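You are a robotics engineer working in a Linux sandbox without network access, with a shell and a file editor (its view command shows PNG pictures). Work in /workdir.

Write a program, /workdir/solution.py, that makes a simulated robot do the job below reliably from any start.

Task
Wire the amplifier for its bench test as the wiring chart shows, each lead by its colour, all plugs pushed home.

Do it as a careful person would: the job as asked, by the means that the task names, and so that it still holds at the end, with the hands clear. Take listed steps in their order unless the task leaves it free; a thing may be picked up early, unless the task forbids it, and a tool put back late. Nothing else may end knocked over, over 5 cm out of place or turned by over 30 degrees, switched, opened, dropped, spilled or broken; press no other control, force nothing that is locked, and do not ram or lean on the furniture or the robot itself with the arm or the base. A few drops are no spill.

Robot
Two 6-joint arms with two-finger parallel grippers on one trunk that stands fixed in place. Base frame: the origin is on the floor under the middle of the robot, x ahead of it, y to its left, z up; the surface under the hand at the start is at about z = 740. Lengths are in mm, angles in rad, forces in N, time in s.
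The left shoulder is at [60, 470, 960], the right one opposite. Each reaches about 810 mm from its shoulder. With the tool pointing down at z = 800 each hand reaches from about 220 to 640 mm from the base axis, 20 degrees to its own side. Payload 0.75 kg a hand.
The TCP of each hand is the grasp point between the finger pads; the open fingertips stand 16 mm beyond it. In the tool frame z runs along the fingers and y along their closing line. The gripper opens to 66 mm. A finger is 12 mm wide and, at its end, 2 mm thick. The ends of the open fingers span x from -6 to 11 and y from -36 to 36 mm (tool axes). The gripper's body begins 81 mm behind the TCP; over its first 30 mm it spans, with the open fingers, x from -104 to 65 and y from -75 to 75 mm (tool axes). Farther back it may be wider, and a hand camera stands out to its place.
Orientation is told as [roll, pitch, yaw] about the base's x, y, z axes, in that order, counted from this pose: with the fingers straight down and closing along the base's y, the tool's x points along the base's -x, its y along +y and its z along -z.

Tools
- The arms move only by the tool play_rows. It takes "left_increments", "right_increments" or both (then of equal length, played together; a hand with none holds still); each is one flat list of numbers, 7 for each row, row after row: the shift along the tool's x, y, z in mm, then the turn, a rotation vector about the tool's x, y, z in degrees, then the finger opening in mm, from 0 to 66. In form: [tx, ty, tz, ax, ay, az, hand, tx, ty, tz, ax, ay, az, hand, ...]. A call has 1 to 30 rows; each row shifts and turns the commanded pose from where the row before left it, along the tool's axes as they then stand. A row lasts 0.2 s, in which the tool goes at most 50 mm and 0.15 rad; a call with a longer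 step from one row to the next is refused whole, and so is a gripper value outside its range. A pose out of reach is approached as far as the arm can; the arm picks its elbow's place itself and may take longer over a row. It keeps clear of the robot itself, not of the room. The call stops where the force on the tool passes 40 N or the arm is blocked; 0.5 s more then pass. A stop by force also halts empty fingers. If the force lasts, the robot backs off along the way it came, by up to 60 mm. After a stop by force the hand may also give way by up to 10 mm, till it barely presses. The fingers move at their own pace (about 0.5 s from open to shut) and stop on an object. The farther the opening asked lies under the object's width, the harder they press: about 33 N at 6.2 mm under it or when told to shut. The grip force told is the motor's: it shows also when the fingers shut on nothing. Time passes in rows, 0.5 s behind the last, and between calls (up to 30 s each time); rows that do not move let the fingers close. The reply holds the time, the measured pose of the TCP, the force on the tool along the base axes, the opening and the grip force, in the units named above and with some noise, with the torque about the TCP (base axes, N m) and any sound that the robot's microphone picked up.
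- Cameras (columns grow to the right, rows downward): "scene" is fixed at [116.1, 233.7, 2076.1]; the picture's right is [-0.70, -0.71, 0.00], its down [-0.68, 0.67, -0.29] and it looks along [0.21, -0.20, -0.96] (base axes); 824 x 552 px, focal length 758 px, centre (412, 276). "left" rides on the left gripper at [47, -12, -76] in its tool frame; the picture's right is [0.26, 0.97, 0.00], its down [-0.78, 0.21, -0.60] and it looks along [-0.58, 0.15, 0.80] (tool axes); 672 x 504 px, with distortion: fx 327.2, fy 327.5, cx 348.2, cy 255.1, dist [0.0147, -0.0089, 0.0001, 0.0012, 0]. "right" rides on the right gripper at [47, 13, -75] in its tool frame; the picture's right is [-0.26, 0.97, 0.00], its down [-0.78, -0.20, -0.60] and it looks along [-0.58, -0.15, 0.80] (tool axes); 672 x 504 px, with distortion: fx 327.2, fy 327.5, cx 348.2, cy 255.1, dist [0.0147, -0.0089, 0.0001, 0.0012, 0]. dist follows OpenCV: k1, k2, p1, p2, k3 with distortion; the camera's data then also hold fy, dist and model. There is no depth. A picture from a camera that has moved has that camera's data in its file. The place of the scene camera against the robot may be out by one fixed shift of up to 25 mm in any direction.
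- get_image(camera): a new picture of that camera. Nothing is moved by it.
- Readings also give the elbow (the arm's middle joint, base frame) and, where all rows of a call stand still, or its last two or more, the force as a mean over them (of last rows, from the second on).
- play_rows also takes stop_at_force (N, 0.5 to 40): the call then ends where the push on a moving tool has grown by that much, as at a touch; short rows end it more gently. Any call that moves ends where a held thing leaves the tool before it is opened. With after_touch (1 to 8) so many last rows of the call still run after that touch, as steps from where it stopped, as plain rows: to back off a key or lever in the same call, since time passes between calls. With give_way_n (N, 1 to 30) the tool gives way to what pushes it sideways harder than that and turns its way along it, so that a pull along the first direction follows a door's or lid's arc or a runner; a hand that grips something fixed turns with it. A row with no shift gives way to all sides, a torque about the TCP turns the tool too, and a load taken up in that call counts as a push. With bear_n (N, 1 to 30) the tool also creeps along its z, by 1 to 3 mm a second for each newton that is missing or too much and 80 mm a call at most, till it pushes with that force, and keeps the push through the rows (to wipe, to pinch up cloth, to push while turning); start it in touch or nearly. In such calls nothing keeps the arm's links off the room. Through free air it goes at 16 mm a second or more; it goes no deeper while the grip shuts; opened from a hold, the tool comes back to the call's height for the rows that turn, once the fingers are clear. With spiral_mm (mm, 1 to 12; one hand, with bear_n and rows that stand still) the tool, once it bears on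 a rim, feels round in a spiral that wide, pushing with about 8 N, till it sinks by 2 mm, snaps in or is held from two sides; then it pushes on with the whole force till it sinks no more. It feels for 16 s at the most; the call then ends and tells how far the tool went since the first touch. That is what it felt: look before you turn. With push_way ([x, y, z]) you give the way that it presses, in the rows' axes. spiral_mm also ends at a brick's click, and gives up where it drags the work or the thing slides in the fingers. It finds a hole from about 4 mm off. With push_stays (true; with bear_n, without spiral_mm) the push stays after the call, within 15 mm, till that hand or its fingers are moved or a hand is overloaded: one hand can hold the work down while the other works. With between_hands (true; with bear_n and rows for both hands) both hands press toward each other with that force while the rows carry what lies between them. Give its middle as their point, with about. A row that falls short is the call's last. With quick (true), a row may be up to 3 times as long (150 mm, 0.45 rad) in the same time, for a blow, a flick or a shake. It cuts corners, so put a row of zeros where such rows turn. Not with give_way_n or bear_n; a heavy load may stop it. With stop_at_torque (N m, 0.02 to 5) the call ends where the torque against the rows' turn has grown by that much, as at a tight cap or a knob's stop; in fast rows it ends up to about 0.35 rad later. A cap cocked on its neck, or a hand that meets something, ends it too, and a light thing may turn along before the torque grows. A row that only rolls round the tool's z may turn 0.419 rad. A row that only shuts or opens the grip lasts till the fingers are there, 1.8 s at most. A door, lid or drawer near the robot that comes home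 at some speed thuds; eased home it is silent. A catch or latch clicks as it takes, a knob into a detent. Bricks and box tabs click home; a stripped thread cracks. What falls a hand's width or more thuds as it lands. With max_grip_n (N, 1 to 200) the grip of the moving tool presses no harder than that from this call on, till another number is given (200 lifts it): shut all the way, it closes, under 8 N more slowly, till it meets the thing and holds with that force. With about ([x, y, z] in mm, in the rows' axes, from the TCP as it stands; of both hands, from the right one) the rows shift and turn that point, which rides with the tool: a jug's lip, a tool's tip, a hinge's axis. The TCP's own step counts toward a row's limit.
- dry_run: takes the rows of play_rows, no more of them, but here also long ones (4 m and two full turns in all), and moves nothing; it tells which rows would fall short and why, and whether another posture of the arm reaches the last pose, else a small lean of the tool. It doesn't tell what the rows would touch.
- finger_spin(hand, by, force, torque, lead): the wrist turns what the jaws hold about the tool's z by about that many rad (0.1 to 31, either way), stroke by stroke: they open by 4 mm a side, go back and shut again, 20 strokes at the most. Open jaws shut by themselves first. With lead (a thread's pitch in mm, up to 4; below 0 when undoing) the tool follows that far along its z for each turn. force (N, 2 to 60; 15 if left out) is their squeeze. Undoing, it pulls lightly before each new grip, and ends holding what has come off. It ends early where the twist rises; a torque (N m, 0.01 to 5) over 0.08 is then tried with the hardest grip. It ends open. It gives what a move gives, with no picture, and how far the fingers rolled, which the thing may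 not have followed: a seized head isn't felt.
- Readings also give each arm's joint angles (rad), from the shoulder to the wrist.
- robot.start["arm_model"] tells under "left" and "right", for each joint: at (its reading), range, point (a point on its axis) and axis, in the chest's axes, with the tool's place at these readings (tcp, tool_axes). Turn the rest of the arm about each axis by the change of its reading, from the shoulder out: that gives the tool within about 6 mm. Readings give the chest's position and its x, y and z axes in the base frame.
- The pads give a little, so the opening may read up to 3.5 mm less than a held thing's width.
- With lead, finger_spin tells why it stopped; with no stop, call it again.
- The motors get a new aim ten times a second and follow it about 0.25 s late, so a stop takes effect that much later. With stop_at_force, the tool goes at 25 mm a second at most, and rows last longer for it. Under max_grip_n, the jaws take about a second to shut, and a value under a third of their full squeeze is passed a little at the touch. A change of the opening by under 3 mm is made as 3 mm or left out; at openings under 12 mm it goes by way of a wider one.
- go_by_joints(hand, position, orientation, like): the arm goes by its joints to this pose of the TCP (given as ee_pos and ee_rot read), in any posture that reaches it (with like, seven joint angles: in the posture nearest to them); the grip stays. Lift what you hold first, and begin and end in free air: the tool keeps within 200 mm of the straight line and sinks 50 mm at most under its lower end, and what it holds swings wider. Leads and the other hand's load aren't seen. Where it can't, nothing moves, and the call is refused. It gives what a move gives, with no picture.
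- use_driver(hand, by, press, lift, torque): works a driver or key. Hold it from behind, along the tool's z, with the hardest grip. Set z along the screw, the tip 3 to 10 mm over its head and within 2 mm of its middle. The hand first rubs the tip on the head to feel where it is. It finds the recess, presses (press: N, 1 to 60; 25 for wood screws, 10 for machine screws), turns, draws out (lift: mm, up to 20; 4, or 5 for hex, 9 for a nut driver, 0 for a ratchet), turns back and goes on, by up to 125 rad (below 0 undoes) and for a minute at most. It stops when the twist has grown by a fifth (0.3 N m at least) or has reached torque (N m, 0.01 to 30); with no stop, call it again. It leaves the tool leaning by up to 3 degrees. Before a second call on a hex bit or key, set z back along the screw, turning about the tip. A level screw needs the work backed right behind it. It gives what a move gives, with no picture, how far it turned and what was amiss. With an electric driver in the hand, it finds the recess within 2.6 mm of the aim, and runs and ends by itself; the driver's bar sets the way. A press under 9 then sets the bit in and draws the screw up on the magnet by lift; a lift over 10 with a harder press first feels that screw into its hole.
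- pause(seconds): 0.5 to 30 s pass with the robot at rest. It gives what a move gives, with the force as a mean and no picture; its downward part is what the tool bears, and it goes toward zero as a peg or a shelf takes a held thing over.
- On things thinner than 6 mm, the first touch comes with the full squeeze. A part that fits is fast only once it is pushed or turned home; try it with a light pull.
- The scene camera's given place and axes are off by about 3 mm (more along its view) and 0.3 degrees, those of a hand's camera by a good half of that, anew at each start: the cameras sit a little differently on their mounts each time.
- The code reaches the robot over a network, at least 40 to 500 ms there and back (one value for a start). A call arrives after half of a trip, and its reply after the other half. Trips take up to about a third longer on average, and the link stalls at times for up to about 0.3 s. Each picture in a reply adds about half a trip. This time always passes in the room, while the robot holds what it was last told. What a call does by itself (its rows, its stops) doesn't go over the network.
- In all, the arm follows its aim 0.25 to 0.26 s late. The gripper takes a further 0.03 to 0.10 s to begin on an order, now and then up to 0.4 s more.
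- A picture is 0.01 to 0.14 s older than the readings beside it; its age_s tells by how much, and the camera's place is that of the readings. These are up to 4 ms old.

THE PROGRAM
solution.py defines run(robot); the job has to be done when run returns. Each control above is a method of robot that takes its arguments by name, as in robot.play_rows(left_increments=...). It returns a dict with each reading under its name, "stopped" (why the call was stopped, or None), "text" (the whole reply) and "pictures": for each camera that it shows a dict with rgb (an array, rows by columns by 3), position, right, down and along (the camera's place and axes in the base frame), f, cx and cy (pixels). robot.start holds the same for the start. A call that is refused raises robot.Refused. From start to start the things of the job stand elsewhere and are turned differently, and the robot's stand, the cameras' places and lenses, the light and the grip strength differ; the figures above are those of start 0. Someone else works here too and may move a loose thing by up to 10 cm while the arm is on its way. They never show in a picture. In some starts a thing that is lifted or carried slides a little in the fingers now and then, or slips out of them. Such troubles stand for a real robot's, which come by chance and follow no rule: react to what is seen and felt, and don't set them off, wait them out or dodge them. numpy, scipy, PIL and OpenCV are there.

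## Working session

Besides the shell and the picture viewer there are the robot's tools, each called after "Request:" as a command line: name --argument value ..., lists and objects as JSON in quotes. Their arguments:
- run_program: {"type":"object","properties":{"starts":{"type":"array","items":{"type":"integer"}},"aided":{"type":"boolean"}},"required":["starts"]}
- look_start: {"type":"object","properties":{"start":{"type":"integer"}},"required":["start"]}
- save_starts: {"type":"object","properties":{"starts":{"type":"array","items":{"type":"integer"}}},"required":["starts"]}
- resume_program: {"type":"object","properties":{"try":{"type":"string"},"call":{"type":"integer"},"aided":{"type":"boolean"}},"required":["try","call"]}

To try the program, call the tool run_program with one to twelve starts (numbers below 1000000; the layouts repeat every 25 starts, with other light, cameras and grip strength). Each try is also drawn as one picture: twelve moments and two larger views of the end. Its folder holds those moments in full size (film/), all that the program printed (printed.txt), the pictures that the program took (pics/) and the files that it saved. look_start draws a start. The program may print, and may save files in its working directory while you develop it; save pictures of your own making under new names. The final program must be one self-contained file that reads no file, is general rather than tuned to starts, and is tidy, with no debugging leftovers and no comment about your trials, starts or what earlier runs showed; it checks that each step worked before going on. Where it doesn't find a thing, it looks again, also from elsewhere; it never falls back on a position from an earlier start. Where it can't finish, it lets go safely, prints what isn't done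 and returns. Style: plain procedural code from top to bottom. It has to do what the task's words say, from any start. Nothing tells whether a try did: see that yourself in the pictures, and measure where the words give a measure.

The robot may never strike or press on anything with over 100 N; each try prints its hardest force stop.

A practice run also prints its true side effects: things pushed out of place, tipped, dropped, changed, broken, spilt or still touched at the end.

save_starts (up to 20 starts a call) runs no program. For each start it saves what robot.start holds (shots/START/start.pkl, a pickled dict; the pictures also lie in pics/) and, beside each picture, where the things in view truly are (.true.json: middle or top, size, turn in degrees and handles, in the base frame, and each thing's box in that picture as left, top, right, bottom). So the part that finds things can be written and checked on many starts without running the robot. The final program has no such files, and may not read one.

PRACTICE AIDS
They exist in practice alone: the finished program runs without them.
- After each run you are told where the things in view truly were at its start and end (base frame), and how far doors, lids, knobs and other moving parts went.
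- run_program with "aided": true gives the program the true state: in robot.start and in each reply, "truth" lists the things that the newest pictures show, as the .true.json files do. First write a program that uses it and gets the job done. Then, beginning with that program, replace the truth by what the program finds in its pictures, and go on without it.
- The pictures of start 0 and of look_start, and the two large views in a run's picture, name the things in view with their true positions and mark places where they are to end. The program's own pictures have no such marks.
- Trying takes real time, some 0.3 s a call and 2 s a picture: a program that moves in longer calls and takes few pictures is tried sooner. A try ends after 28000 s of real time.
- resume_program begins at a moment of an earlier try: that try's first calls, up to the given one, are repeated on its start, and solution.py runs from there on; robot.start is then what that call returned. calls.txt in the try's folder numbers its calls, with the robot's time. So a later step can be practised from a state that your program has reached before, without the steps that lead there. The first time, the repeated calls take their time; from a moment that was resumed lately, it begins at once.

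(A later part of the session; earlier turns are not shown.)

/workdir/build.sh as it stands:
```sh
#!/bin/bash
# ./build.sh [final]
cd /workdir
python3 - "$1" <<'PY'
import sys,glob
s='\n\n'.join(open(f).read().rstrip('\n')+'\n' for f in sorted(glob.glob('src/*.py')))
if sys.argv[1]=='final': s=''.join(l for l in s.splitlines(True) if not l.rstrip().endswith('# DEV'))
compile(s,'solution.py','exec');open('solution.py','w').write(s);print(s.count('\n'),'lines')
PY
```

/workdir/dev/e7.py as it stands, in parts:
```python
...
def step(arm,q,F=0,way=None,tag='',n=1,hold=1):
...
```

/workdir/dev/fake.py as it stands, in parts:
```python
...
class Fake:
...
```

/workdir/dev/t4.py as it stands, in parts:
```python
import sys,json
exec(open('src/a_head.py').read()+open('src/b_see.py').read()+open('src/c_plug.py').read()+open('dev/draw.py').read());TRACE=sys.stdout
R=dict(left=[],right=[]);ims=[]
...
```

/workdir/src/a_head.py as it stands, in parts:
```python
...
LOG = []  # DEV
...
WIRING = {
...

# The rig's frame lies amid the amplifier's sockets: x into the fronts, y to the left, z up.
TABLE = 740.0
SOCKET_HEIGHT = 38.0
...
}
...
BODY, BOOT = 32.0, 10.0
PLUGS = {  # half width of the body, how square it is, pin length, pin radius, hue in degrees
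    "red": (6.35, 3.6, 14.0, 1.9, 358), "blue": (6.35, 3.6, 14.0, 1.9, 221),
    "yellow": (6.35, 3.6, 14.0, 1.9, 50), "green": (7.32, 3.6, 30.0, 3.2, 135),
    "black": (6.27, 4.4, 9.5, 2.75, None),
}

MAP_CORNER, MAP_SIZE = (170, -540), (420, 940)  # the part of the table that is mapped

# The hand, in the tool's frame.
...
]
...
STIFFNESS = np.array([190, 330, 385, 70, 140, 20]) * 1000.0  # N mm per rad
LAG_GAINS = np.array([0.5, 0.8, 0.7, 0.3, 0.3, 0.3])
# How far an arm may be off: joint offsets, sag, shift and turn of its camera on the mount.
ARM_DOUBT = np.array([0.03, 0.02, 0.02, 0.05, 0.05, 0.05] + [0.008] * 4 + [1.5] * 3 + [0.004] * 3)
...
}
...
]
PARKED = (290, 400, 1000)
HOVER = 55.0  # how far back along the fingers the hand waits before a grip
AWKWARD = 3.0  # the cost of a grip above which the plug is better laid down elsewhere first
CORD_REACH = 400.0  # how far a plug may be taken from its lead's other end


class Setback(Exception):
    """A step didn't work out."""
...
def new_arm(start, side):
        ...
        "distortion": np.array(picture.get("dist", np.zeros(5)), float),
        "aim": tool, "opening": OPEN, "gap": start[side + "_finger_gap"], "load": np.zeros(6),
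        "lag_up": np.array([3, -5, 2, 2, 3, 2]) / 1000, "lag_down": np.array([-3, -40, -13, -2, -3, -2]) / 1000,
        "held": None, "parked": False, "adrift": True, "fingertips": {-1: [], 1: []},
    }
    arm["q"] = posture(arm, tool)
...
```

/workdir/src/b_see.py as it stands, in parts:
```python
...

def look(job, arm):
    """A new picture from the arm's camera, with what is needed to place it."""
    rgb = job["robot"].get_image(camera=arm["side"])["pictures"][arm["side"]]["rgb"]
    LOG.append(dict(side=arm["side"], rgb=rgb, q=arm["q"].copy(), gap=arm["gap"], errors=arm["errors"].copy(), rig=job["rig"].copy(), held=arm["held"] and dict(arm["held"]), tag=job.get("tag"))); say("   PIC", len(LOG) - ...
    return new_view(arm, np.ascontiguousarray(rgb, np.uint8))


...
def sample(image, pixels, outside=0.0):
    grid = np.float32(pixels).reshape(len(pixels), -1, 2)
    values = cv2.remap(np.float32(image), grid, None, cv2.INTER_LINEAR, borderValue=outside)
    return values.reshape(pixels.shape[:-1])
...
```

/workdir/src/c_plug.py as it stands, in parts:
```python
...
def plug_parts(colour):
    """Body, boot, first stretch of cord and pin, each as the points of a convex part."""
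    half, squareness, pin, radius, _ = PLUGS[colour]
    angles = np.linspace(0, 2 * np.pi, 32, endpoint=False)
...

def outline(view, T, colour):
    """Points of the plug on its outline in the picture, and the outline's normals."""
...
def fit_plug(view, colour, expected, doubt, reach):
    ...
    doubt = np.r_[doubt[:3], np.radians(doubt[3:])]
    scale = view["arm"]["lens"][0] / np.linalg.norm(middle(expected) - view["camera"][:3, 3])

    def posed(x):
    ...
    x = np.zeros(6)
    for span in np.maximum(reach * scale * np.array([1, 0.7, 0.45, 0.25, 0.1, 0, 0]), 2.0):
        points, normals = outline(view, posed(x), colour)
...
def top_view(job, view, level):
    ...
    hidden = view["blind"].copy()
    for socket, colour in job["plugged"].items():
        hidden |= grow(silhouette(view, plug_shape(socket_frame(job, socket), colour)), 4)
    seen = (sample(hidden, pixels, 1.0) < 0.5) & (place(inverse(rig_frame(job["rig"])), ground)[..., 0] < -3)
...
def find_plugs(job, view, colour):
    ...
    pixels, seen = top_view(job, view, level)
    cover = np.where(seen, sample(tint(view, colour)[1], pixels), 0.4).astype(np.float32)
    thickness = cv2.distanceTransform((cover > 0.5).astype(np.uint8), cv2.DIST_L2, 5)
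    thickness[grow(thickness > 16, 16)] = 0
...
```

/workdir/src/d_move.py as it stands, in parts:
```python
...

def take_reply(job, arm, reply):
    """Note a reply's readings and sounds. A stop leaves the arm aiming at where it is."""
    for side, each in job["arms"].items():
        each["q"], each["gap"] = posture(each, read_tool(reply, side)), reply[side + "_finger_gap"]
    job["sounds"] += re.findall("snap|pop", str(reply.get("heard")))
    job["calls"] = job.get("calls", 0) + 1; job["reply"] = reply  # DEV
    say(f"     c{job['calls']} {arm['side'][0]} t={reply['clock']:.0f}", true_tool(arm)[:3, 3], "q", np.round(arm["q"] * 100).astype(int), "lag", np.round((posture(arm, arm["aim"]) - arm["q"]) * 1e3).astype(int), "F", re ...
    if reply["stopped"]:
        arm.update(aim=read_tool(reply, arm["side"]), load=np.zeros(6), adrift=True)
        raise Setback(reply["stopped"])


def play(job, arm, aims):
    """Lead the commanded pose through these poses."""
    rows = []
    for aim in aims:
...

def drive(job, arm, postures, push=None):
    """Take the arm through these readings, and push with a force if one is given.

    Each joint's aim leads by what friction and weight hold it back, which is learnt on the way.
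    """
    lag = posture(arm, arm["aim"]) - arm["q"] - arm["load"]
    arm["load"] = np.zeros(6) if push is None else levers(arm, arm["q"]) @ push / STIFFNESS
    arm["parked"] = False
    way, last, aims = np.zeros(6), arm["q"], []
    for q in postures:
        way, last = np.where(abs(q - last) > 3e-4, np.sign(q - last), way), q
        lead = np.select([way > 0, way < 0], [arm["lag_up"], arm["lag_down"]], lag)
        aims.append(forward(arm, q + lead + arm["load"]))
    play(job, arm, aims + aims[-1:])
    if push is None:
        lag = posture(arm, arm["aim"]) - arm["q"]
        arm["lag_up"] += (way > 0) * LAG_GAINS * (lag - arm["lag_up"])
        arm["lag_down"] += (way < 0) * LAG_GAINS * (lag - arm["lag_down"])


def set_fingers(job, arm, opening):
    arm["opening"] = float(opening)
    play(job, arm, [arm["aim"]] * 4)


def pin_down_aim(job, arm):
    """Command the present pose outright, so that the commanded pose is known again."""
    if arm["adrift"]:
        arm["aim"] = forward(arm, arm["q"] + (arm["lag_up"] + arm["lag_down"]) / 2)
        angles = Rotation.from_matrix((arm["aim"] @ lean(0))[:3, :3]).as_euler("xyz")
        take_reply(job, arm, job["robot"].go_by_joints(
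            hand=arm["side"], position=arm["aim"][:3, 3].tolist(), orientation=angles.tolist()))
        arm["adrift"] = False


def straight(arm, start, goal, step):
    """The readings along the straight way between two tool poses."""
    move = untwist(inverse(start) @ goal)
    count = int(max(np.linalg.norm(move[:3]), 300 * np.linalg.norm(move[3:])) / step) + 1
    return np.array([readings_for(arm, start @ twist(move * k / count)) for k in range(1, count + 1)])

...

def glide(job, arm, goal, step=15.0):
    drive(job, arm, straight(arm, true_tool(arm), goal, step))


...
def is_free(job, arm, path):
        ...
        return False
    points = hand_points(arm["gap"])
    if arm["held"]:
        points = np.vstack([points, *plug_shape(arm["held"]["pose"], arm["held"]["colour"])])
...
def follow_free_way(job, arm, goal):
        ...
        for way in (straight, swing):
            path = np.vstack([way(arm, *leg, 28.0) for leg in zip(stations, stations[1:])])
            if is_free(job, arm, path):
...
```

View /workdir/v/a.png

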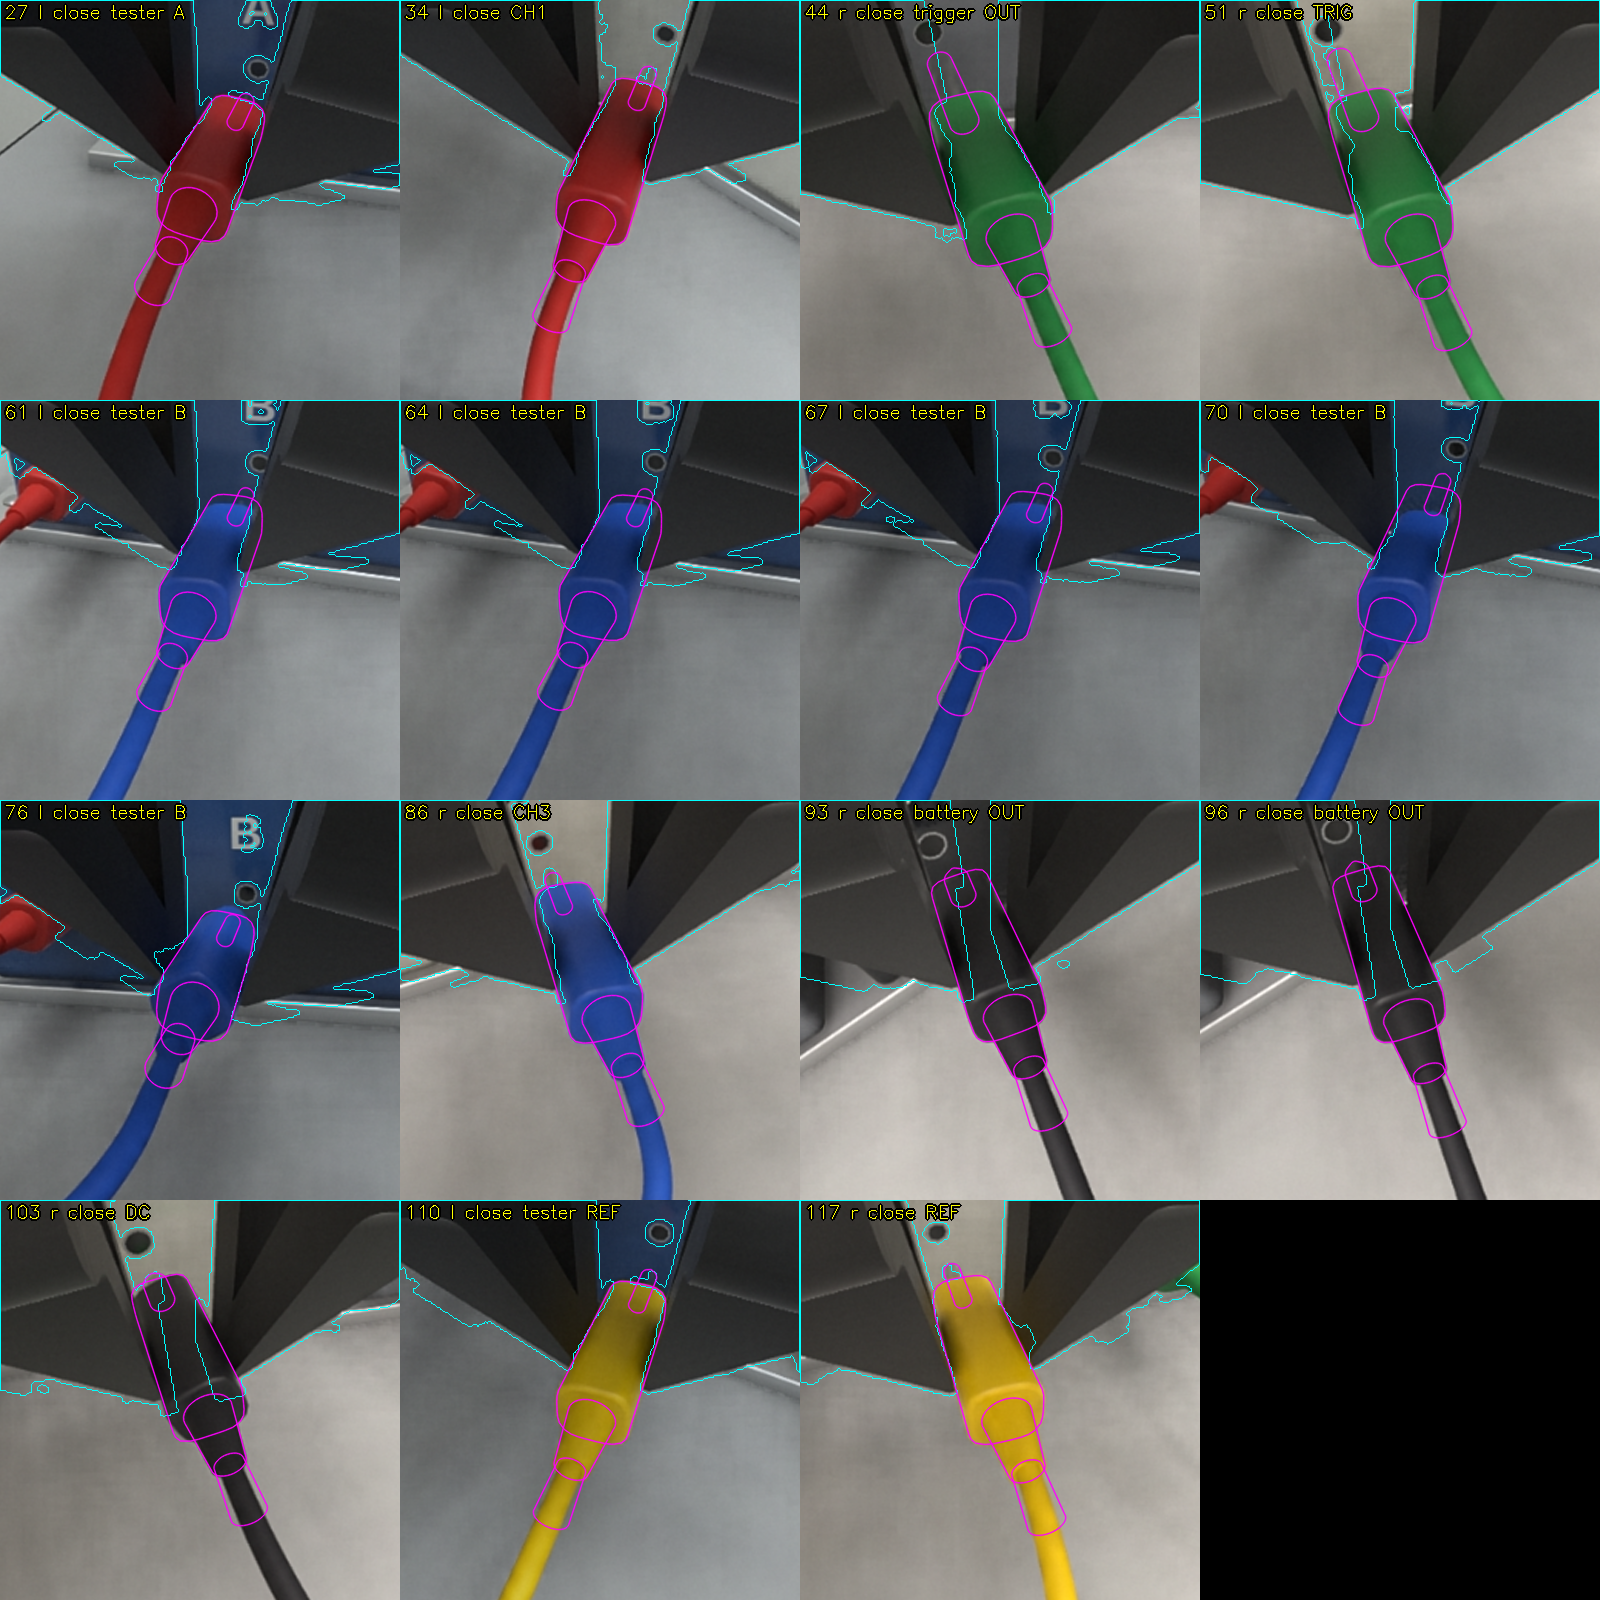

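```bash
cd /workdir && mkdir -p bak && cp -r src bak/src012 && python3 - <<'E'
import re
def sub(f,a,b,n=1):
    s=open(f).read();assert s.count(a)>=1,(f,a);open(f,'w').write(s.replace(a,b) if n==0 else s.replace(a,b,n))
A='src/a_head.py'
sub(A,'''LAG_GAINS = np.array([0.5, 0.8, 0.7, 0.3, 0.3, 0.3])
''','''DEAD_BAND = np.array([1.5, 3, 4, 1.5, 1.5, 1.5]) / 1000  # a joint isn't turned back for less
LAG_GAINS = np.array([0.8, 1, 1, 0.6, 0.6, 0.6])
SAG_SHARE = np.array([0.75, 0.5, 0.75, 0.75, 0.75, 0.75])  # of a miss; the rest is put down to friction
''')
sub(A,'''PARKED = (290, 400, 1000)
''','''SOCKET_VIEWS = [(-35, 0, 110, 0, -5), (-65, 0, 95, 0, 25), (-75, 50, 95, -35, 25), (-75, -50, 95, 35, 25)]
PARKED = (290, 400, 1000)

''')
sub(A,'''CORD_REACH = 400.0  # how far a plug may be taken from its lead's other end
''','''CORD_REACH = 400.0  # how far a plug may be taken from its lead's other end
PROBES = [(0, 0), (0, 2), (0, -2), (2, 0), (-2, 0)]  # where a pin tries for its hole: y, z
ROUNDS, TRIES = 4, 7  # over all sockets, and for each socket in a round
''')
sub(A,'''        "aim": tool, "opening": OPEN, "gap": start[side + "_finger_gap"], "load": np.zeros(6),
        "lag_up": np.array([3, -5, 2, 2, 3, 2]) / 1000, "lag_down": np.array([-3, -40, -13, -2, -3, -2]) / 1000,
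        "held": None, "parked": False, "adrift": True, "fingertips": {-1: [], 1: []},
''','''        "sag": np.array([0, -22, -6, 0, 0, 0]) / 1000, "friction": np.array([3, 17, 7, 2, 3, 2]) / 1000,
        "way": np.ones(6), "lag doubt": 1.0, "aim": tool, "opening": OPEN, "gap": start[side + "_finger_gap"],
        "held": None, "parked": False, "adrift": True, "fingertips": {-1: [], 1: []},
''')
B='src/b_see.py'
sub(B,'''    rgb = job["robot"].get_image(camera=arm["side"])["pictures"][arm["side"]]["rgb"]
''','''    reply = job["robot"].get_image(camera=arm["side"])
    listen(job, reply)
    rgb = reply["pictures"][arm["side"]]["rgb"]
''')
sub(B,'''def look(job, arm):''','''def listen(job, reply):
    job["sounds"] += re.findall("snap|pop", str(reply.get("heard")))


def look(job, arm):''')
sub(B,'''held=arm["held"] and dict(arm["held"]), tag=job.get("tag")));''','''held=arm["held"] and {k: v for k, v in arm["held"].items() if k != "blind"}, tag=job.get("tag"), plugged=dict(job["plugged"])));''')
sub(B,'''cv2.remap(np.float32(image), grid''','''cv2.remap(np.asarray(image, np.float32), grid''')
C='src/c_plug.py'
sub(C,'''def outline(view, T, colour):''','''def things_in(view, colours):
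    return np.any([tint(view, colour)[1] for colour in colours], 0)


def pixels_per_mm(view, T):
    return view["arm"]["lens"][0] / np.linalg.norm(middle(T) - view["camera"][:3, 3])


def outline(view, T, colour):''')
sub(C,'''    scale = view["arm"]["lens"][0] / np.linalg.norm(middle(expected) - view["camera"][:3, 3])
''','')
sub(C,'''np.maximum(reach * scale * np.array(''','''np.maximum(reach * pixels_per_mm(view, expected) * np.array(''')
sub(C,'''    cover = np.where(seen, sample(tint(view, colour)[1], pixels), 0.4).astype(np.float32)
''','''    own = sample(tint(view, colour)[1], pixels)
    crossed = ~grow(~grow(own > 0.5, 4), 4) & (sample(things_in(view, set(WIRING) - {colour}), pixels) > 0.3)
    cover = np.where(seen, np.maximum(own, 0.7 * crossed), 0.4).astype(np.float32)
''')
s=open(C).read().rstrip('\n')+'''


def sighting(view, T, colour):
    """A plug in a picture, and what shows round it: 1 for other things, 0 for the table, nan if hidden."""
    radius = round(pixels_per_mm(view, T))
    own = grow(silhouette(view, plug_shape(T, colour)), radius)
    things = grow(~grow(own | ~things_in(view, WIRING), radius), 2 * radius)
    return {"view": view, "pose": T, "around": np.where(own | view["blind"], np.nan, things).astype(np.float32)}


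def is_crossed(view, T, colour, along):
    """Whether another lead's cord lies over a plug ahead of the grip."""
    ridge = place(T, [(x, 0, PLUGS[colour][0]) for x in np.arange(-along, 8.0)])
    others = things_in(view, set(WIRING) - {colour}) & ~view["blind"]
    radius = round(pixels_per_mm(view, T))
    return sample(~grow(~others, radius), project(view, ridge)).max() > 0.5


def plug_in_socket(job, view, socket):
    """How far out of its socket a picture shows a plug of the right colour to be; None if it shows none."""
    colour, home = COLOURS[socket], socket_frame(job, socket)
    starts = [home @ shift(-out, 0, 0) @ turn(0, roll)
              for out in np.arange(0, PLUGS[colour][2], 6) for roll in (-0.3, 0.3)]
    fits = [fit_plug(view, colour, T, (3, 0.7, 0.7, 15, 2, 2), 3.0) for T in starts]
    T, agreement = max(fits, key=lambda fit: fit[1])
    x, y, z = place(inverse(home), T[:3, 3])
    LOG[-1].setdefault("fits", []).append((colour, T)); say("   in socket", socket, np.array([x, y, z]), "agree %.2f" % agreement)  # DEV
    return -x if agreement > 0.4 and np.hypot(y, z) < 4 else None
'''
open(C,'w').write(s)
sub(A,'''
# The rig's frame lies amid''','''COLOURS = {socket: colour for colour, sockets in WIRING.items() for socket in sockets}

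# The rig's frame lies amid''')
sub(C,'''    for socket, colour in job["plugged"].items():
        hidden |= grow(silhouette(view, plug_shape(socket_frame(job, socket), colour)), 4)''','''    for socket in job["plugged"]:
        hidden |= grow(silhouette(view, plug_shape(socket_frame(job, socket), COLOURS[socket])), 4)''')
sub(B,'plugged=dict(job["plugged"])','plugged=set(job["plugged"])')
# hue is unused
sub(A,'''PLUGS = {  # half width of the body, how square it is, pin length, pin radius, hue in degrees
    "red": (6.35, 3.6, 14.0, 1.9, 358), "blue": (6.35, 3.6, 14.0, 1.9, 221),
    "yellow": (6.35, 3.6, 14.0, 1.9, 50), "green": (7.32, 3.6, 30.0, 3.2, 135),
    "black": (6.27, 4.4, 9.5, 2.75, None),
}''','''PLUGS = {  # half width of the body, how square it is, pin length, pin radius
    "red": (6.35, 3.6, 14.0, 1.9), "blue": (6.35, 3.6, 14.0, 1.9), "yellow": (6.35, 3.6, 14.0, 1.9),
    "green": (7.32, 3.6, 30.0, 3.2), "black": (6.27, 4.4, 9.5, 2.75),
}''')
sub(C,'half, squareness, pin, radius, _ = PLUGS[colour]','half, squareness, pin, radius = PLUGS[colour]')

D='src/d_move.py'
s=open(D).read()
i=s.index('def take_reply');j=s.index('def play(')
s=s[:i]+'''def take_reply(job, arm, reply):
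    """Note a reply's readings and sounds. A stop leaves both arms aiming at where they are."""
    listen(job, reply)
    for side, each in job["arms"].items():
        tool = read_tool(reply, side)
        each.update(q=posture(each, tool), gap=reply[side + "_finger_gap"], force=reply[side + "_contact_force"])
        if reply["stopped"]:
            each.update(aim=tool, adrift=True)
    job["calls"] = job.get("calls", 0) + 1; job["reply"] = reply  # DEV
    say(f"     c{job['calls']} {arm['side'][0]} t={reply['clock']:.0f}", true_tool(arm)[:3, 3], "q", np.round(arm["q"] * 100).astype(int), "lag", np.round((posture(arm, arm["aim"]) - arm["q"]) * 1e3).astype(int), "F", reply[arm["side"] + "_contact_force"], "gap", arm["gap"], reply.get("heard") or "", reply["stopped"] or "")  # DEV
    if reply["stopped"]:
        raise Setback(reply["stopped"])


'''+s[j:]
i=s.index('def drive(');j=s.index('def straight(')
s=s[:i]+'''def drive(job, arm, postures, push=None):
    """Take the arm through these readings, and push with a force if one is given.

    Each joint's aim leads by what friction and weight hold it back, which is learnt on the way.
    """
    load = 0 if push is None else levers(arm, arm["q"]) @ push / STIFFNESS
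    start, last, aims = true_tool(arm), arm["q"], []
    for q in postures:
        ahead = (q - last) * arm["way"]
        arm["way"] = np.where(ahead < -DEAD_BAND, -arm["way"], arm["way"])
        moving = (ahead > 0) | (ahead < -DEAD_BAND)
        last = np.where(moving, q, last)
        aims.append(forward(arm, q + arm["sag"] + arm["way"] * arm["friction"] + load))
    arm["parked"] = False
    play(job, arm, aims + aims[-1:])
    if push is None:
        arm["lag doubt"] += np.linalg.norm(true_tool(arm)[:3, 3] - start[:3, 3]) / 40
        arm["lag doubt"] = max(arm["lag doubt"] / (1 + arm["lag doubt"]), 0.3)
        miss = np.clip(postures[-1] - arm["q"], -0.012, 0.012) * moving * LAG_GAINS * arm["lag doubt"]
        arm["sag"] = arm["sag"] + miss * SAG_SHARE
        arm["friction"] = np.maximum(arm["friction"] + miss * (1 - SAG_SHARE) * arm["way"], 0)
    say("        miss", np.round((postures[-1] - arm["q"]) * 1e3, 1), (arm["way"] * (1 + moving)).astype(int), "sag", arm["sag"] * 1e3, "fr", arm["friction"] * 1e3)  # DEV


def set_fingers(job, arm, opening):
    arm["opening"] = float(opening)
    play(job, arm, [arm["aim"]] * 3)


def pin_down_aim(job, arm):
    """Command the present pose outright, so that the commanded pose is known again."""
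    if arm["adrift"]:
        arm["aim"] = forward(arm, arm["q"] + arm["sag"])
        angles = Rotation.from_matrix((arm["aim"] @ lean(0))[:3, :3]).as_euler("xyz")
        take_reply(job, arm, job["robot"].go_by_joints(
            hand=arm["side"], position=arm["aim"][:3, 3].tolist(), orientation=angles.tolist()))
        arm["adrift"] = False


'''+s[j:]
s=s.replace('''    points = hand_points(arm["gap"])
''','''    points = hand_points(max(arm["gap"], arm["opening"]))
''')
s=s.replace('''            path = np.vstack([way(arm, *leg, 28.0) for leg in zip(stations, stations[1:])])''','''            path = np.vstack([way(arm, *leg, 28 if arm["held"] else 38) for leg in zip(stations, stations[1:])])''')
s=s.replace('''def glide(job, arm, goal, step=15.0):
    drive(job, arm, straight(arm, true_tool(arm), goal, step))
''','''def glide(job, arm, *goals, step=19.0):
    stations = [true_tool(arm), *goals]
    drive(job, arm, np.vstack([straight(arm, *leg, step) for leg in zip(stations, stations[1:])]))
''')
open(D,'w').write(s)
E
cat > src/e_plan.py <<'E'
# ---------------------------------------------------------------- choosing grips

def new_grip(colour, tilt, along, roll=0, flip=0, height=1.0):
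    """A grip: degrees of tilt and roll against the plug, mm behind its front, mm of air under the fingers."""
    opening = 2 * PLUGS[colour][0] + (11 if roll == 0 else 8)
    return {"tilt": tilt, "along": along, "roll": roll, "flip": flip, "height": height, "opening": opening}


def grip_pose(T, colour, grip):
    """The tool's pose for a grip on a lying plug."""
    spot = place(T, [-grip["along"], 0, 0])
    pitch = np.degrees(np.arcsin(T[2, 0])) * (-1) ** grip["flip"]
    tool = shift(*spot) @ turn(2, heading(T) + grip["flip"] * np.pi) @ lean(grip["tilt"] + pitch, grip["roll"])
    tool = tool @ shift(-(FINGER[0][1] + FINGER[0][2]) / 2, 0, -FINGER[0][0])
    tips = [(x, y, FINGER[0][0]) for x in FINGER[0][1:3] for y in np.array([-1, 1]) * (grip["opening"] / 2 + 2)]
    floor = spot[2] - PLUGS[colour][0] + grip["height"]
    return tool @ shift(0, 0, (floor - place(tool, tips)[:, 2].min()) / tool[2, 2])


def strain(job, arm, T, opening):
    """How awkward it is to come to a tool pose along the fingers; endless where that can't be done."""
    q = np.array([readings_for(arm, T), readings_for(arm, T @ shift(0, 0, -HOVER))])
    margins = np.minimum(q - JOINT_LOW, JOINT_HIGH - q).min(0)
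    if margins.min() < 0:
        return np.inf
    room = clearance(job, place(T, hand_points(opening)))
    return np.inf if room < 2 else np.exp(-margins / 0.2).sum() + 3 * np.exp(-room / 4)


def crowding(job, plug, colour, grip):
    """How much lies where the fingers come down and close, going by all sightings of the plug."""
    sides = np.linspace(PLUGS[colour][0] + 1.5, grip["opening"] / 2 + 3, 4)
    room = list(itertools.product(np.linspace(-2, 9, 4), np.r_[sides, -sides], (15, 11, 7, 3)))
    hits = []
    for seen in plug:
        points, eye = place(grip_pose(seen["pose"], colour, grip), room), seen["view"]["camera"][:3, 3]
        behind = eye + (points - eye) * (table_level(job) - eye[2]) / (points[:, 2:] - eye[2])
        on_table = place(inverse(rig_frame(job["rig"])), behind)[:, 0] < -3
        hits.append(np.where(on_table, sample(seen["around"], project(seen["view"], points), np.nan), np.nan))
    share = np.mean((np.nansum(hits, 0) / np.maximum(np.isfinite(hits).sum(0), 1)) ** 2)
    return 6 * (1 - np.exp(-share / 0.15))


def mistrust(job, T, grip):
    """The cost of trying again where grips have failed, the more so with a grip like theirs."""
    cost, scales = 0, {"tilt": 25, "along": 6, "roll": 15, "flip": 1, "height": 3}
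    for spot, failed in job["failed grips"]:
        if np.linalg.norm(middle(T) - spot) < 20:
            cost += 1 + 2.5 * np.exp(-sum(((grip[key] - failed[key]) / size) ** 2 for key, size in scales.items()))
    return cost


def best_roll(job, arm, held, socket):
    """The strain of putting a held plug into a socket, and the roll about the pin at which it is least."""
    home = socket_frame(job, socket)
    return min((strain(job, arm, home @ turn(0, roll) @ inverse(held), 24) + 1.3 * roll ** 2, roll)
               for roll in np.radians(np.arange(-40, 41, 10)))


def push_costs(job, socket, alongs):
    """The arms, tilts and places along the plug with which a socket can be plugged, the easiest first."""
    colour, pushes = COLOURS[socket], []
    for arm, tilt, along in itertools.product(job["arms"].values(), (15, 20, 25, 30, 35), alongs):
        held = inverse(grip_pose(np.eye(4), colour, new_grip(colour, tilt, along)))
        cost = best_roll(job, arm, held, socket)[0] + ((tilt - 22) / 30) ** 2 + ((along - 16.5) / 8) ** 2
        if cost < np.inf:
            pushes.append((cost, arm, tilt, along))
    return sorted(pushes, key=lambda push: push[0])


def plan_direct(job, plug, colour, pushes):
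    """The best grip that takes a plug from where it lies into its socket."""
    T, best = plug[-1]["pose"], {"cost": np.inf}
    for (cost, arm, tilt, along), roll in itertools.product(pushes, (0, -10, 10)):
        grip = new_grip(colour, tilt, along, roll)
        cost += (roll / 12) ** 2 + mistrust(job, T, grip)
        if cost < best["cost"]:
            cost += strain(job, arm, grip_pose(T, colour, grip), grip["opening"])
        if cost < best["cost"]:
            cost += crowding(job, plug, colour, grip)
        if cost < best["cost"]:
            best = {"cost": cost, "arm": arm, "plug": plug, "grip": grip, "spot": None}
    return best


def relay_picks(job, plug, colour):
    """The best grips that merely lift a plug."""
    T, options, picks = plug[-1]["pose"], [], []
    for tilt, along, roll, flip, height in itertools.product(
            range(-10, 41, 10), (16, 8, 25), (0, -12, 12, -22, 22, -32, 32), (0, 1), (1.0, 4.5)):
        grip = new_grip(colour, tilt, along, roll, flip, height)
        cost = (tilt / 60) ** 2 + ((along - 16) / 14) ** 2 + (roll / 25) ** 2 + 0.3 * flip + (height > 1)
        options.append((cost + mistrust(job, T, grip), grip))
    for cost, grip in sorted(options, key=lambda option: option[0]):
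        if len(picks) >= 10 and cost > picks[9][0]:
            break
        for arm in job["arms"].values():
            total = cost + strain(job, arm, grip_pose(T, colour, grip), grip["opening"])
            if total < np.inf:
                picks.append((total + crowding(job, plug, colour, grip), arm, grip))
        picks.sort(key=lambda pick: pick[0])
    return picks[:10]


def clutter(job, T):
    """How crowded a spot on the table is for laying down a plug."""
    points = place(T, [(x, 0, 0) for x in range(-48, 33, 8)])
    cells = np.clip(points[:, :2] - MAP_CORNER, 0, np.subtract(MAP_SIZE, 1)).astype(int)
    room = job["room"][cells[:, 0], cells[:, 1]]
    near_rig = np.exp(place(inverse(rig_frame(job["rig"])), middle(T))[0] / 15 + 6)
    return 3 * np.exp(-room[2:7].min() / 8) + np.exp(-room.min() / 5) + near_rig


def relay_spots(job, T, colour):
    """Places to lay a plug down, the best first: cost, pose, and the pose if its cord turns it half back."""
    ends = [socket_frame(job, socket)[:3, 3] for socket in WIRING[colour] if socket in job["plugged"]]
    centred, spots = shift(*-middle(T)[:2], 0) @ T, []
    for x, y, angle in itertools.product(range(270, 451, 30), range(-390, 241, 30), range(-120, 121, 30)):
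        laid, sprung = (shift(x, y, 0) @ turn(2, np.radians(part)) @ centred for part in (angle, angle / 2))
        distance = np.linalg.norm(middle(laid) - middle(T))
        if 25 < distance < 300 and all(np.linalg.norm(middle(laid) - end) < CORD_REACH for end in ends):
            spots.append((distance / 200 + (angle / 70) ** 2 + clutter(job, laid), laid, sprung))
    return sorted(spots, key=lambda spot: spot[0])


def plan_relay(job, plug, colour, pushes):
    """The best way to lay a plug down elsewhere, so that it can be gripped for its socket."""
    def regrip_cost(T):
        grips = [(cost, arm, new_grip(colour, tilt, along)) for cost, arm, tilt, along in pushes if along == 16]
        return min((cost + strain(job, arm, grip_pose(T, colour, grip), grip["opening"])
                    for cost, arm, grip in grips), default=np.inf)

    picks, best = relay_picks(job, plug, colour), {"cost": np.inf}
    for cost, laid, sprung in relay_spots(job, plug[-1]["pose"], colour)[:300]:
        if not picks or not pushes or cost + picks[0][0] + pushes[0][0] > best["cost"]:
            break
        cost += regrip_cost(laid)
        if cost + picks[0][0] < best["cost"]:
            cost += np.clip(regrip_cost(sprung) - AWKWARD + 1, 0, 1.5)
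        for pick_cost, arm, grip in picks:
            if cost + pick_cost < best["cost"]:
                total = cost + pick_cost + strain(job, arm, grip_pose(laid, colour, grip), grip["opening"])
                if total < best["cost"]:
                    best = {"cost": total, "arm": arm, "plug": plug, "grip": grip, "spot": laid}
    return best


def choose_plan(job, plugs, socket, pushes):
    """Which of these plugs to take and how; with a spot, it is only to be laid down there."""
    colour = COLOURS[socket]
    plan = min((plan_direct(job, plug, colour, pushes) for plug in plugs), key=lambda plan: plan["cost"])
    say("== direct", colour, socket, "%.2f" % plan["cost"], "arm" in plan and (plan["arm"]["side"], plan["grip"], "crowd %.2f" % crowding(job, plan["plug"], colour, plan["grip"])))  # DEV
    if plan["cost"] > AWKWARD + job["relays"].count(socket):
        relay = min((plan_relay(job, plug, colour, pushes) for plug in plugs), key=lambda plan: plan["cost"])
        say("== relay %.2f" % relay["cost"], "arm" in relay and (relay["arm"]["side"], relay["grip"], np.r_[middle(relay["spot"]), np.degrees(heading(relay["spot"]))], "crowd %.2f" % crowding(job, relay["plug"], colour, relay["grip"])))  # DEV
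        plan = relay if relay["cost"] < plan["cost"] + AWKWARD else plan
    if plan["cost"] == np.inf:
        raise Setback(f"the {colour} plug can't be reached")
    return plan


def lead_order(job):
    """The colours in an order in which finished leads hang over the fewest loose plugs."""
    def covered(first, later):
        low, high = sorted(SOCKETS[socket][0] for socket in WIRING[first])
        x, y, _ = place(inverse(rig_frame(job["rig"])), np.reshape(job["last seen"].get(later, []), (-1, 3))).T
        return np.sum(np.exp(-np.maximum(low - y, y - high).clip(0) / 40) / (1 + np.exp(-(x + 200) / 30)))

    return min(itertools.permutations(WIRING),
               key=lambda order: sum(covered(*pair) for pair in itertools.combinations(order, 2)))
E
cat > src/f_steps.py <<'E'
# ---------------------------------------------------------------- looking round

def survey(job):
    """Find the rig, and calibrate both arms on its lettering."""
    for side, spots in PANEL_VIEWS.items():
        arm = job["arms"][side]
        arm["opening"] = OPEN
        for spot in spots:
            job["tag"] = "survey"  # DEV
            travel(job, arm, viewpoint(*spot))
            view, count = look(job, arm), len(job["sightings"][side])
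            note_fingertips(view)
            if not (count and register(job, view, (12, 8, 4) if count < 3 else (6, 4))):
                register(job, view, (12, 8, 4), from_title=True)
    if min(len(seen) for seen in job["sightings"].values()) < 3:
        raise Setback("the boxes weren't found")


def look_from(job, arm, pose):
    """A picture from a pose of the open hand, placed by the landmarks that it shows."""
    arm["opening"] = OPEN
    travel(job, arm, pose)
    view = look(job, arm)
    note_fingertips(view)
    register(job, view, (4,))
    return view


def scan(job, side, spot, colours):
    """Look at a part of the table: note what is clear, and give the loose plugs of these colours."""
    job["tag"] = "scan"  # DEV
    view = look_from(job, job["arms"][side], viewpoint(*spot))
    pixels, seen = top_view(job, view, table_level(job) + 3)
    job["clear"][seen] = sample(things_in(view, WIRING), pixels)[seen] < 0.5
    job["room"] = cv2.distanceTransform(job["clear"].astype(np.uint8), cv2.DIST_L2, 5)
    plugs = []
    for colour in colours:
        poses = find_plugs(job, view, colour)
        plugs += [[sighting(view, T, colour)] for T in poses]
        if poses:
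            job["last seen"][colour] = [middle(T) for T in poses]
        say("   found", colour, [np.r_[middle(T), np.degrees(heading(T))] for T in poses]); LOG[-1].setdefault("fits", []).extend((colour, T) for T in poses)  # DEV
    return plugs


def locate(job, colour):
    """The loose plugs of a colour, each a list of sightings; sought first where they were last seen."""
    def distance(view):
        centre = place(viewpoint(*view[1]), [-40, 0, 240])
        return min((np.linalg.norm(centre - spot) for spot in job["last seen"].get(colour, [])), default=0)

    for side, spot in sorted(TABLE_VIEWS[:4], key=distance) + sorted(TABLE_VIEWS[4:], key=distance):
        plugs = scan(job, side, spot, [colour])
        if plugs:
            return plugs
    raise Setback(f"no loose {colour} plug is in sight")


# ---------------------------------------------------------------- taking and laying down

def unrolled(held):
    """A plug's pose in the tool's frame, turned about its pin to stand square with the pads."""
    return held @ turn(0, np.arctan2(held[1, 2], held[1, 1]))


def seat(held):
    """A plug's pose in the tool's frame once the pads have centred and straightened it."""
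    x, _, z = middle(held)
    square = shift(x, 0, z) @ turn(1, np.arctan2(-held[2, 0], held[0, 0])) @ shift(BODY / 2, 0, 0)
    return square @ inverse(unrolled(held)) @ held


def come_down(job, arm, goal, distances):
    """Near a pose along the fingers in steps; gives how far the tool ends from the last step's place."""
    for distance in distances:
        glide(job, arm, goal @ shift(0, 0, -distance))
    off = place(inverse(goal @ shift(0, 0, -distance)), true_tool(arm)[:3, 3])
    say("   off", off)  # DEV
    return off


def take_hold(job, arm, T, colour, goal):
    """Come down the last stretch on a plug and grip it."""
    for distances in ((10, 4, 0), (0,)):
        x, y, z = come_down(job, arm, goal, distances)
        if z > -2 and abs(y) < 3 and abs(x) < 3:
            break
    if z < -3:
        raise Setback(f"something is in the fingers' way at the {colour} plug")
    set_fingers(job, arm, 0)
    if abs(arm["gap"] - (2 * PLUGS[colour][0] - 0.6)) > 2.2:
        raise Setback(f"the fingers didn't close on the {colour} plug alone")
    pose = seat(inverse(true_tool(arm)) @ T)
    arm["held"] = {"colour": colour, "pose": pose, "taken at": true_tool(arm), "blind": True, "socket": None}


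def hover(job, plan, colour):
    """Look at a plug from over its grip; gives its sightings with the new one."""
    arm, expected = plan["arm"], plan["plug"][-1]["pose"]
    job["tag"] = "hover " + colour  # DEV
    arm["opening"] = plan["grip"]["opening"]
    travel(job, arm, grip_pose(expected, colour, plan["grip"]) @ shift(0, 0, -HOVER))
    view = look(job, arm)
    for T in find_plugs(job, view, colour):
        if np.linalg.norm(middle(T) - middle(expected)) < 18 and T[:3, 0] @ expected[:3, 0] > 0.93:
            LOG[-1]["fit"] = (colour, T); say("   hover", untwist(inverse(expected) @ T) * [1, 1, 1, 57, 57, 57])  # DEV
            return plan["plug"] + [sighting(view, T, colour)]
    raise Setback(f"the {colour} plug isn't where it was")


def pick(job, plan, colour):
    """Come down on a plug, looking once more on the way, grip it and lift it from under other cords."""
    arm, grip, seen = plan["arm"], plan["grip"], plan["plug"][-1]
    come_down(job, arm, grip_pose(seen["pose"], colour, grip), (33, 18))
    job["tag"] = "near " + colour  # DEV
    T, agreement = fit_plug(look(job, arm), colour, seen["pose"], (3, 3, 1.5, 3, 1.5, 5), 3.0)
    LOG[-1]["fit"] = (colour, T); say("   near", untwist(inverse(seen["pose"]) @ T) * [1, 1, 1, 57, 57, 57], "agree %.2f" % agreement, middle(T), np.degrees(T[2, :2]))  # DEV
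    if agreement < 0.45:
        raise Setback(f"the {colour} plug isn't where it was")
    goal = grip_pose(T, colour, grip)
    take_hold(job, arm, T, colour, goal)
    back = shift(*-40 * T[:2, 0], 5) @ goal
    if is_crossed(seen["view"], seen["pose"], colour, grip["along"]) and strain(job, arm, back, 14) < AWKWARD:
        say("   crossed")  # DEV
        glide(job, arm, back, back @ shift(0, 0, -HOVER), step=12)
    else:
        glide(job, arm, goal @ shift(0, 0, -HOVER))


def let_go(job, arm):
    """Open the fingers a little and draw them back."""
    arm["held"] = None
    set_fingers(job, arm, min(max(arm["gap"] + 10, 22), OPEN))
    glide(job, arm, true_tool(arm) @ shift(0, 0, -HOVER))


def lay_down(job, arm, goal):
    travel(job, arm, goal @ shift(0, 0, -HOVER))
    come_down(job, arm, goal, (22, 8, 1.5))
    let_go(job, arm)


# ---------------------------------------------------------------- plugging in

def measure_held(job, arm, doubt, margin):
    """Measure the plug in the fingers, keeping its last pose unless another fits better by the margin.

    Gives the picture, with that plug masked out, and how well the plug's outline agrees.
    """
    held, view = arm["held"], look(job, arm)
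    view["blind"] = held["blind"] = view["blind"] & held["blind"]
    colour, expected = held["colour"], true_tool(arm) @ held["pose"]
    T, agreement = fit_plug(view, colour, expected, doubt, 3.0)
    first, bar = agreement, agreement + margin  # DEV
    bar = agreement + margin
    for slide, pitch in itertools.product((0, -5, 5), np.radians([0, -9, 9, -18, 18])):
        if max(agreement, bar) > 0.95:
            break
        start = expected @ shift(slide - BODY / 2, 0, 0) @ turn(1, pitch) @ shift(BODY / 2, 0, 0)
        other, likeness = fit_plug(view, colour, start, HELD_DOUBT, 3.0)
        if likeness > bar:
            T, agreement, bar = other, likeness, likeness + 0.03
    LOG[-1]["fit"] = (colour, T); say("   held", untwist(inverse(expected) @ T) * [1, 1, 1, 57, 57, 57], "agree %.2f first %.2f" % (agreement, first))  # DEV
    held["pose"] = inverse(true_tool(arm)) @ T
    view["blind"] = view["blind"] | grow(silhouette(view, plug_shape(T, colour)), 2)
    return view, agreement


def pin_tip(arm):
    """The frame of the held pin's tip, in the tool's frame."""
    return unrolled(arm["held"]["pose"]) @ shift(PLUGS[arm["held"]["colour"]][2], 0, 0)


def pin_depth(arm, target):
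    return (inverse(target) @ true_tool(arm) @ pin_tip(arm))[0, 3]


def pin_at(arm, target, depth):
    """The tool's pose with the pin's tip at that depth in the socket."""
    return target @ shift(depth, 0, 0) @ inverse(pin_tip(arm))


def step_in(job, arm, target, depth, force=None):
    """One small step along the socket's axis; errors of direction are taken out by halves."""
    askew = untwist(inverse(target) @ true_tool(arm) @ pin_tip(arm))[3:]
    q = readings_for(arm, target @ twist([depth, 0, 0, *askew / 2]) @ inverse(pin_tip(arm)))
    drive(job, arm, [q], None if force is None else force * target[:3, 0])
    say("        pin", (inverse(target) @ true_tool(arm) @ pin_tip(arm))[:3, 3], np.degrees(askew), force)  # DEV
    if arm["gap"] < 9:
        raise Setback("the plug has slipped")


def aim_at_socket(job, arm, socket):
    """Bring the pin before its socket from above the other cords; gives the socket as this hand sees it."""
    cost, roll = best_roll(job, arm, unrolled(arm["held"]["pose"]), socket)
    say("   roll", np.degrees(roll), cost)  # DEV
    if cost == np.inf:
        raise Setback("the plug lies badly in the fingers")
    target = socket_frame(job, socket) @ turn(0, roll)
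    travel(job, arm, shift(0, 0, 35) @ pin_at(arm, target, -42))
    glide(job, arm, shift(0, 0, 3) @ pin_at(arm, target, -31))
    for depth in (-22, -15):
        step_in(job, arm, target, depth)
    job["tag"] = "close " + socket  # DEV
    view, _ = measure_held(job, arm, np.full(6, 0.15), 0.15)
    y = SOCKETS[socket][0]
    likeness, found = match_patch(job, view, rig_frame(job["rig"]), (y, 0, 6, 6), 4, share=0.6)
    say("   socket", likeness, found if found is None else found - [0, y, 0]); LOG[-1]["socket"] = socket, found  # DEV
    return rig_frame(job["rig"]) @ shift(*found) @ turn(0, roll) if likeness > 0.65 else target


def has_snapped(job, arm):
    return job["sounds"][arm["held"]["heard"]:][-1:] == ["snap"]


def push_home(job, arm, socket, target):
    """Push ever harder, rocking a plug that sticks, and let go once it snaps; gives whether it did."""
    arm["held"].update(socket=socket, target=target, heard=len(job["sounds"]))
    force, rocking = 2.5, itertools.cycle(np.radians([2.5, -2.5, 5, -5]))
    for _ in range(30):
        depth = pin_depth(arm, target)
        if force > (13 if depth < 2.5 else 29) or np.linalg.norm(arm["force"]) > 35:
            break
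        sticks = force > 15 and depth < PLUGS[COLOURS[socket]][2] - 7
        step_in(job, arm, target @ turn(1, next(rocking) if sticks else 0.0), depth + 2, force)
        if has_snapped(job, arm):
            break
        if pin_depth(arm, target) < depth + 1.2:
            force += 3.3 if force < 17 else 1.5 if sticks else 2.5
    step_in(job, arm, target, pin_depth(arm, target) + 0.3, 2.0)
    if not has_snapped(job, arm):
        return False
    job["plugged"].add(socket)
    job["tag"] = "home " + socket; say("   HOME", socket)  # DEV
    let_go(job, arm)
    return True


def draw_back(job, arm, depth):
    """Take the pin straight out of its socket."""
    target = arm["held"]["target"]
    glide(job, arm, pin_at(arm, target, min(depth, pin_depth(arm, target))), step=5)
    arm["held"]["socket"] = None


def plug_in(job, arm, socket):
    """Put the held plug into the socket, feeling round for the hole if the pin meets the rim."""
    for _ in range(2):
        job["tag"] = "held " + socket  # DEV
        if measure_held(job, arm, HELD_DOUBT, 0.08)[1] < 0.4:
            raise Setback(f"the {COLOURS[socket]} plug isn't seen in the fingers")
        hole = aim_at_socket(job, arm, socket)
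        for y, z in PROBES:
            target = hole @ shift(0, y, z)
            for depth in (-10.5, -7, -4, -1.5):
                if depth > pin_depth(arm, target) + 1:
                    step_in(job, arm, target, depth)
            if push_home(job, arm, socket, target):
                return
            say("   FAILED", socket)  # DEV
            entered = pin_depth(arm, target) > 4
            draw_back(job, arm, -9)
            if entered:
                break
        glide(job, arm, pin_at(arm, hole, -30), shift(0, 0, 45) @ pin_at(arm, hole, -110))
    raise Setback(f"the {COLOURS[socket]} plug doesn't go into {socket}")


def push_again(job, socket, out):
    """Grip a plug that stands out of its socket by so much, and push it home."""
    colour, pushes = COLOURS[socket], push_costs(job, socket, (16,))
    if not pushes:
        raise Setback(f"{socket} can't be reached")
    _, arm, tilt, along = pushes[0]
    grip = new_grip(colour, tilt, along)
    held = inverse(grip_pose(np.eye(4), colour, grip))
    target = socket_frame(job, socket) @ turn(0, best_roll(job, arm, held, socket)[1])
    goal = target @ shift(-out, 0, 0) @ inverse(held)
    arm["opening"] = grip["opening"]
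    travel(job, arm, goal @ shift(0, 0, -HOVER))
    come_down(job, arm, goal, (33, 18))
    take_hold(job, arm, goal @ held, colour, goal)
    arm["held"]["taken at"] = None
    if not push_home(job, arm, socket, target):
        raise Setback(f"the {colour} plug doesn't go home in {socket}")


# ---------------------------------------------------------------- the job

def wire(job, socket):
    """Put a loose plug of the right colour into the socket, or lay it where it can be taken for that."""
    colour, pushes = COLOURS[socket], push_costs(job, socket, (16, 12, 20, 24))
    plan = choose_plan(job, locate(job, colour), socket, pushes)
    for last in (False, False, True):
        plug = hover(job, plan, colour)
        worse = crowding(job, plug, colour, plan["grip"]) - crowding(job, plan["plug"], colour, plan["grip"])
        say("   crowding %.2f more %.2f" % (crowding(job, plug, colour, plan["grip"]), worse))  # DEV
        plan["plug"] = plug
        if worse < 0.5 or last:
            break
        plan = choose_plan(job, [plug], socket, pushes)
    job["handled"] += 1
    job["failed grips"].append((middle(plug[-1]["pose"]), plan["grip"]))
    pick(job, plan, colour)
    if plan["spot"] is None:
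        plug_in(job, plan["arm"], socket)
    else:
        lay_down(job, plan["arm"], grip_pose(plan["spot"], colour, plan["grip"]))
        job["last seen"][colour] = [middle(plan["spot"])]
        job["relays"].append(socket)
    job["failed grips"].pop()


def inspect(job, socket):
    """See whether a socket's plug is home, and on that occasion its neighbours'; push one that stands out."""
    home, looks = socket_frame(job, socket), 0
    arm = job["arms"]["left" if home[1, 3] > -20 else "right"]
    for pose in (home @ viewpoint(*spot) for spot in SOCKET_VIEWS):
        if strain(job, arm, pose, OPEN) > 2 or looks == 3:
            continue
        job["tag"] = "inspect " + socket  # DEV
        view, looks = look_from(job, arm, pose), looks + 1
        near = [name for name in job["unsure"] if abs(SOCKETS[name][0] - SOCKETS[socket][0]) < 110]
        outs = {name: plug_in_socket(job, view, name) for name in near}
        for name, out in outs.items():
            if out is not None and out < 2.5:
                job["unsure"].remove(name)
                job["plugged"].add(name)
        if socket not in job["unsure"]:
            return
        if outs[socket] is not None and looks > 1:
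            job["plugged"].discard(socket)
            job["handled"] += 1
            return push_again(job, socket, outs[socket])
    job["plugged"].discard(socket)
    job["unsure"].remove(socket)


def recover(job, arm):
    """After a setback: lay down a plug that isn't home, and draw back a hand that is near something."""
    held = arm["held"]
    if held and held["socket"]:
        job["unsure"].add(held["socket"])
        if has_snapped(job, arm) or held["taken at"] is None or arm["gap"] < 9:
            return let_go(job, arm)
        draw_back(job, arm, -30)
    if held and arm["gap"] > 1.5:
        lay_down(job, arm, shift(0, 0, 2) @ held["taken at"])
    elif held or true_tool(arm)[2, 3] < TABLE + 70:
        let_go(job, arm)


def attempt(job, step, *arguments):
    """Do a step; if it doesn't work out, say why and free the hands. Gives whether it worked."""
    try:
        step(job, *arguments)
        return True
    except (Setback, job["robot"].Refused) as setback:
        print(setback)
        say("!! setback", setback)  # DEV
    for arm in job["arms"].values():
        for remedy in (recover, recover, let_go):
            try:
                remedy(job, arm)
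                break
            except (Setback, job["robot"].Refused) as setback:
                print(setback)
                say("!! setback in recovery", setback)  # DEV
    return False


def wire_all(job):
    """Plug all sockets, then look them over and mend what is amiss, till a round finds nothing to do."""
    for side, spot in TABLE_VIEWS[3::-1]:
        attempt(job, scan, side, spot, WIRING)
    sockets = [socket for colour in lead_order(job) for socket in WIRING[colour]]
    say("== order", sockets)  # DEV
    for count in range(ROUNDS):
        job["handled"], job["unsure"] = 0, set(sockets) if count else set()
        for socket in list(SOCKETS) if count else sockets:
            for _ in range(TRIES):
                if socket in job["unsure"]:
                    attempt(job, inspect, socket)
                elif socket in sockets and socket not in job["plugged"]:
                    attempt(job, wire, socket)
        if count and not job["handled"]:
            break


def run(robot):
    drawing, marks = draw_panel()
    job = {"robot": robot, "arms": {side: new_arm(robot.start, side) for side in ("left", "right")},
           "rig": RIG_GUESS.copy(), "drawing": drawing, "marks": marks, "sightings": {"left": [], "right": []},
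           "clear": np.zeros(MAP_SIZE, bool), "last seen": {}, "failed grips": [], "relays": [],
           "plugged": set(), "unsure": set(), "sounds": []}
    try:  # DEV
        work(job)  # DEV
    finally:  # DEV
        pickle.dump(dict(log=[dict(e, rgb=None) for e in LOG], job={k: v for k, v in job.items() if k not in ("robot", "drawing", "reply", "dbg")}), open("log.pkl", "wb"))  # DEV
def work(job):  # DEV
    if attempt(job, survey) or attempt(job, survey):
        wire_all(job)
    for arm in job["arms"].values():
        attempt(job, park, arm)
    missing = [f"{colour} in {socket}" for socket, colour in COLOURS.items() if socket not in job["plugged"]]
    print("Not done: " + ", ".join(missing) if missing else "All ten plugs are home.")
E
python3 - <<'E'
f='/workdir/src/a_head.py';s=open(f).read()
s=s.replace('''
MAP_CORNER, MAP_SIZE''','''HELD_DOUBT = (3, 0.7, 2, 10, 3, 1.5)  # of a plug's pose in the fingers: mm and degrees

MAP_CORNER, MAP_SIZE''');open(f,'w').write(s)
E
./build.sh
```

```text
1480 lines
```

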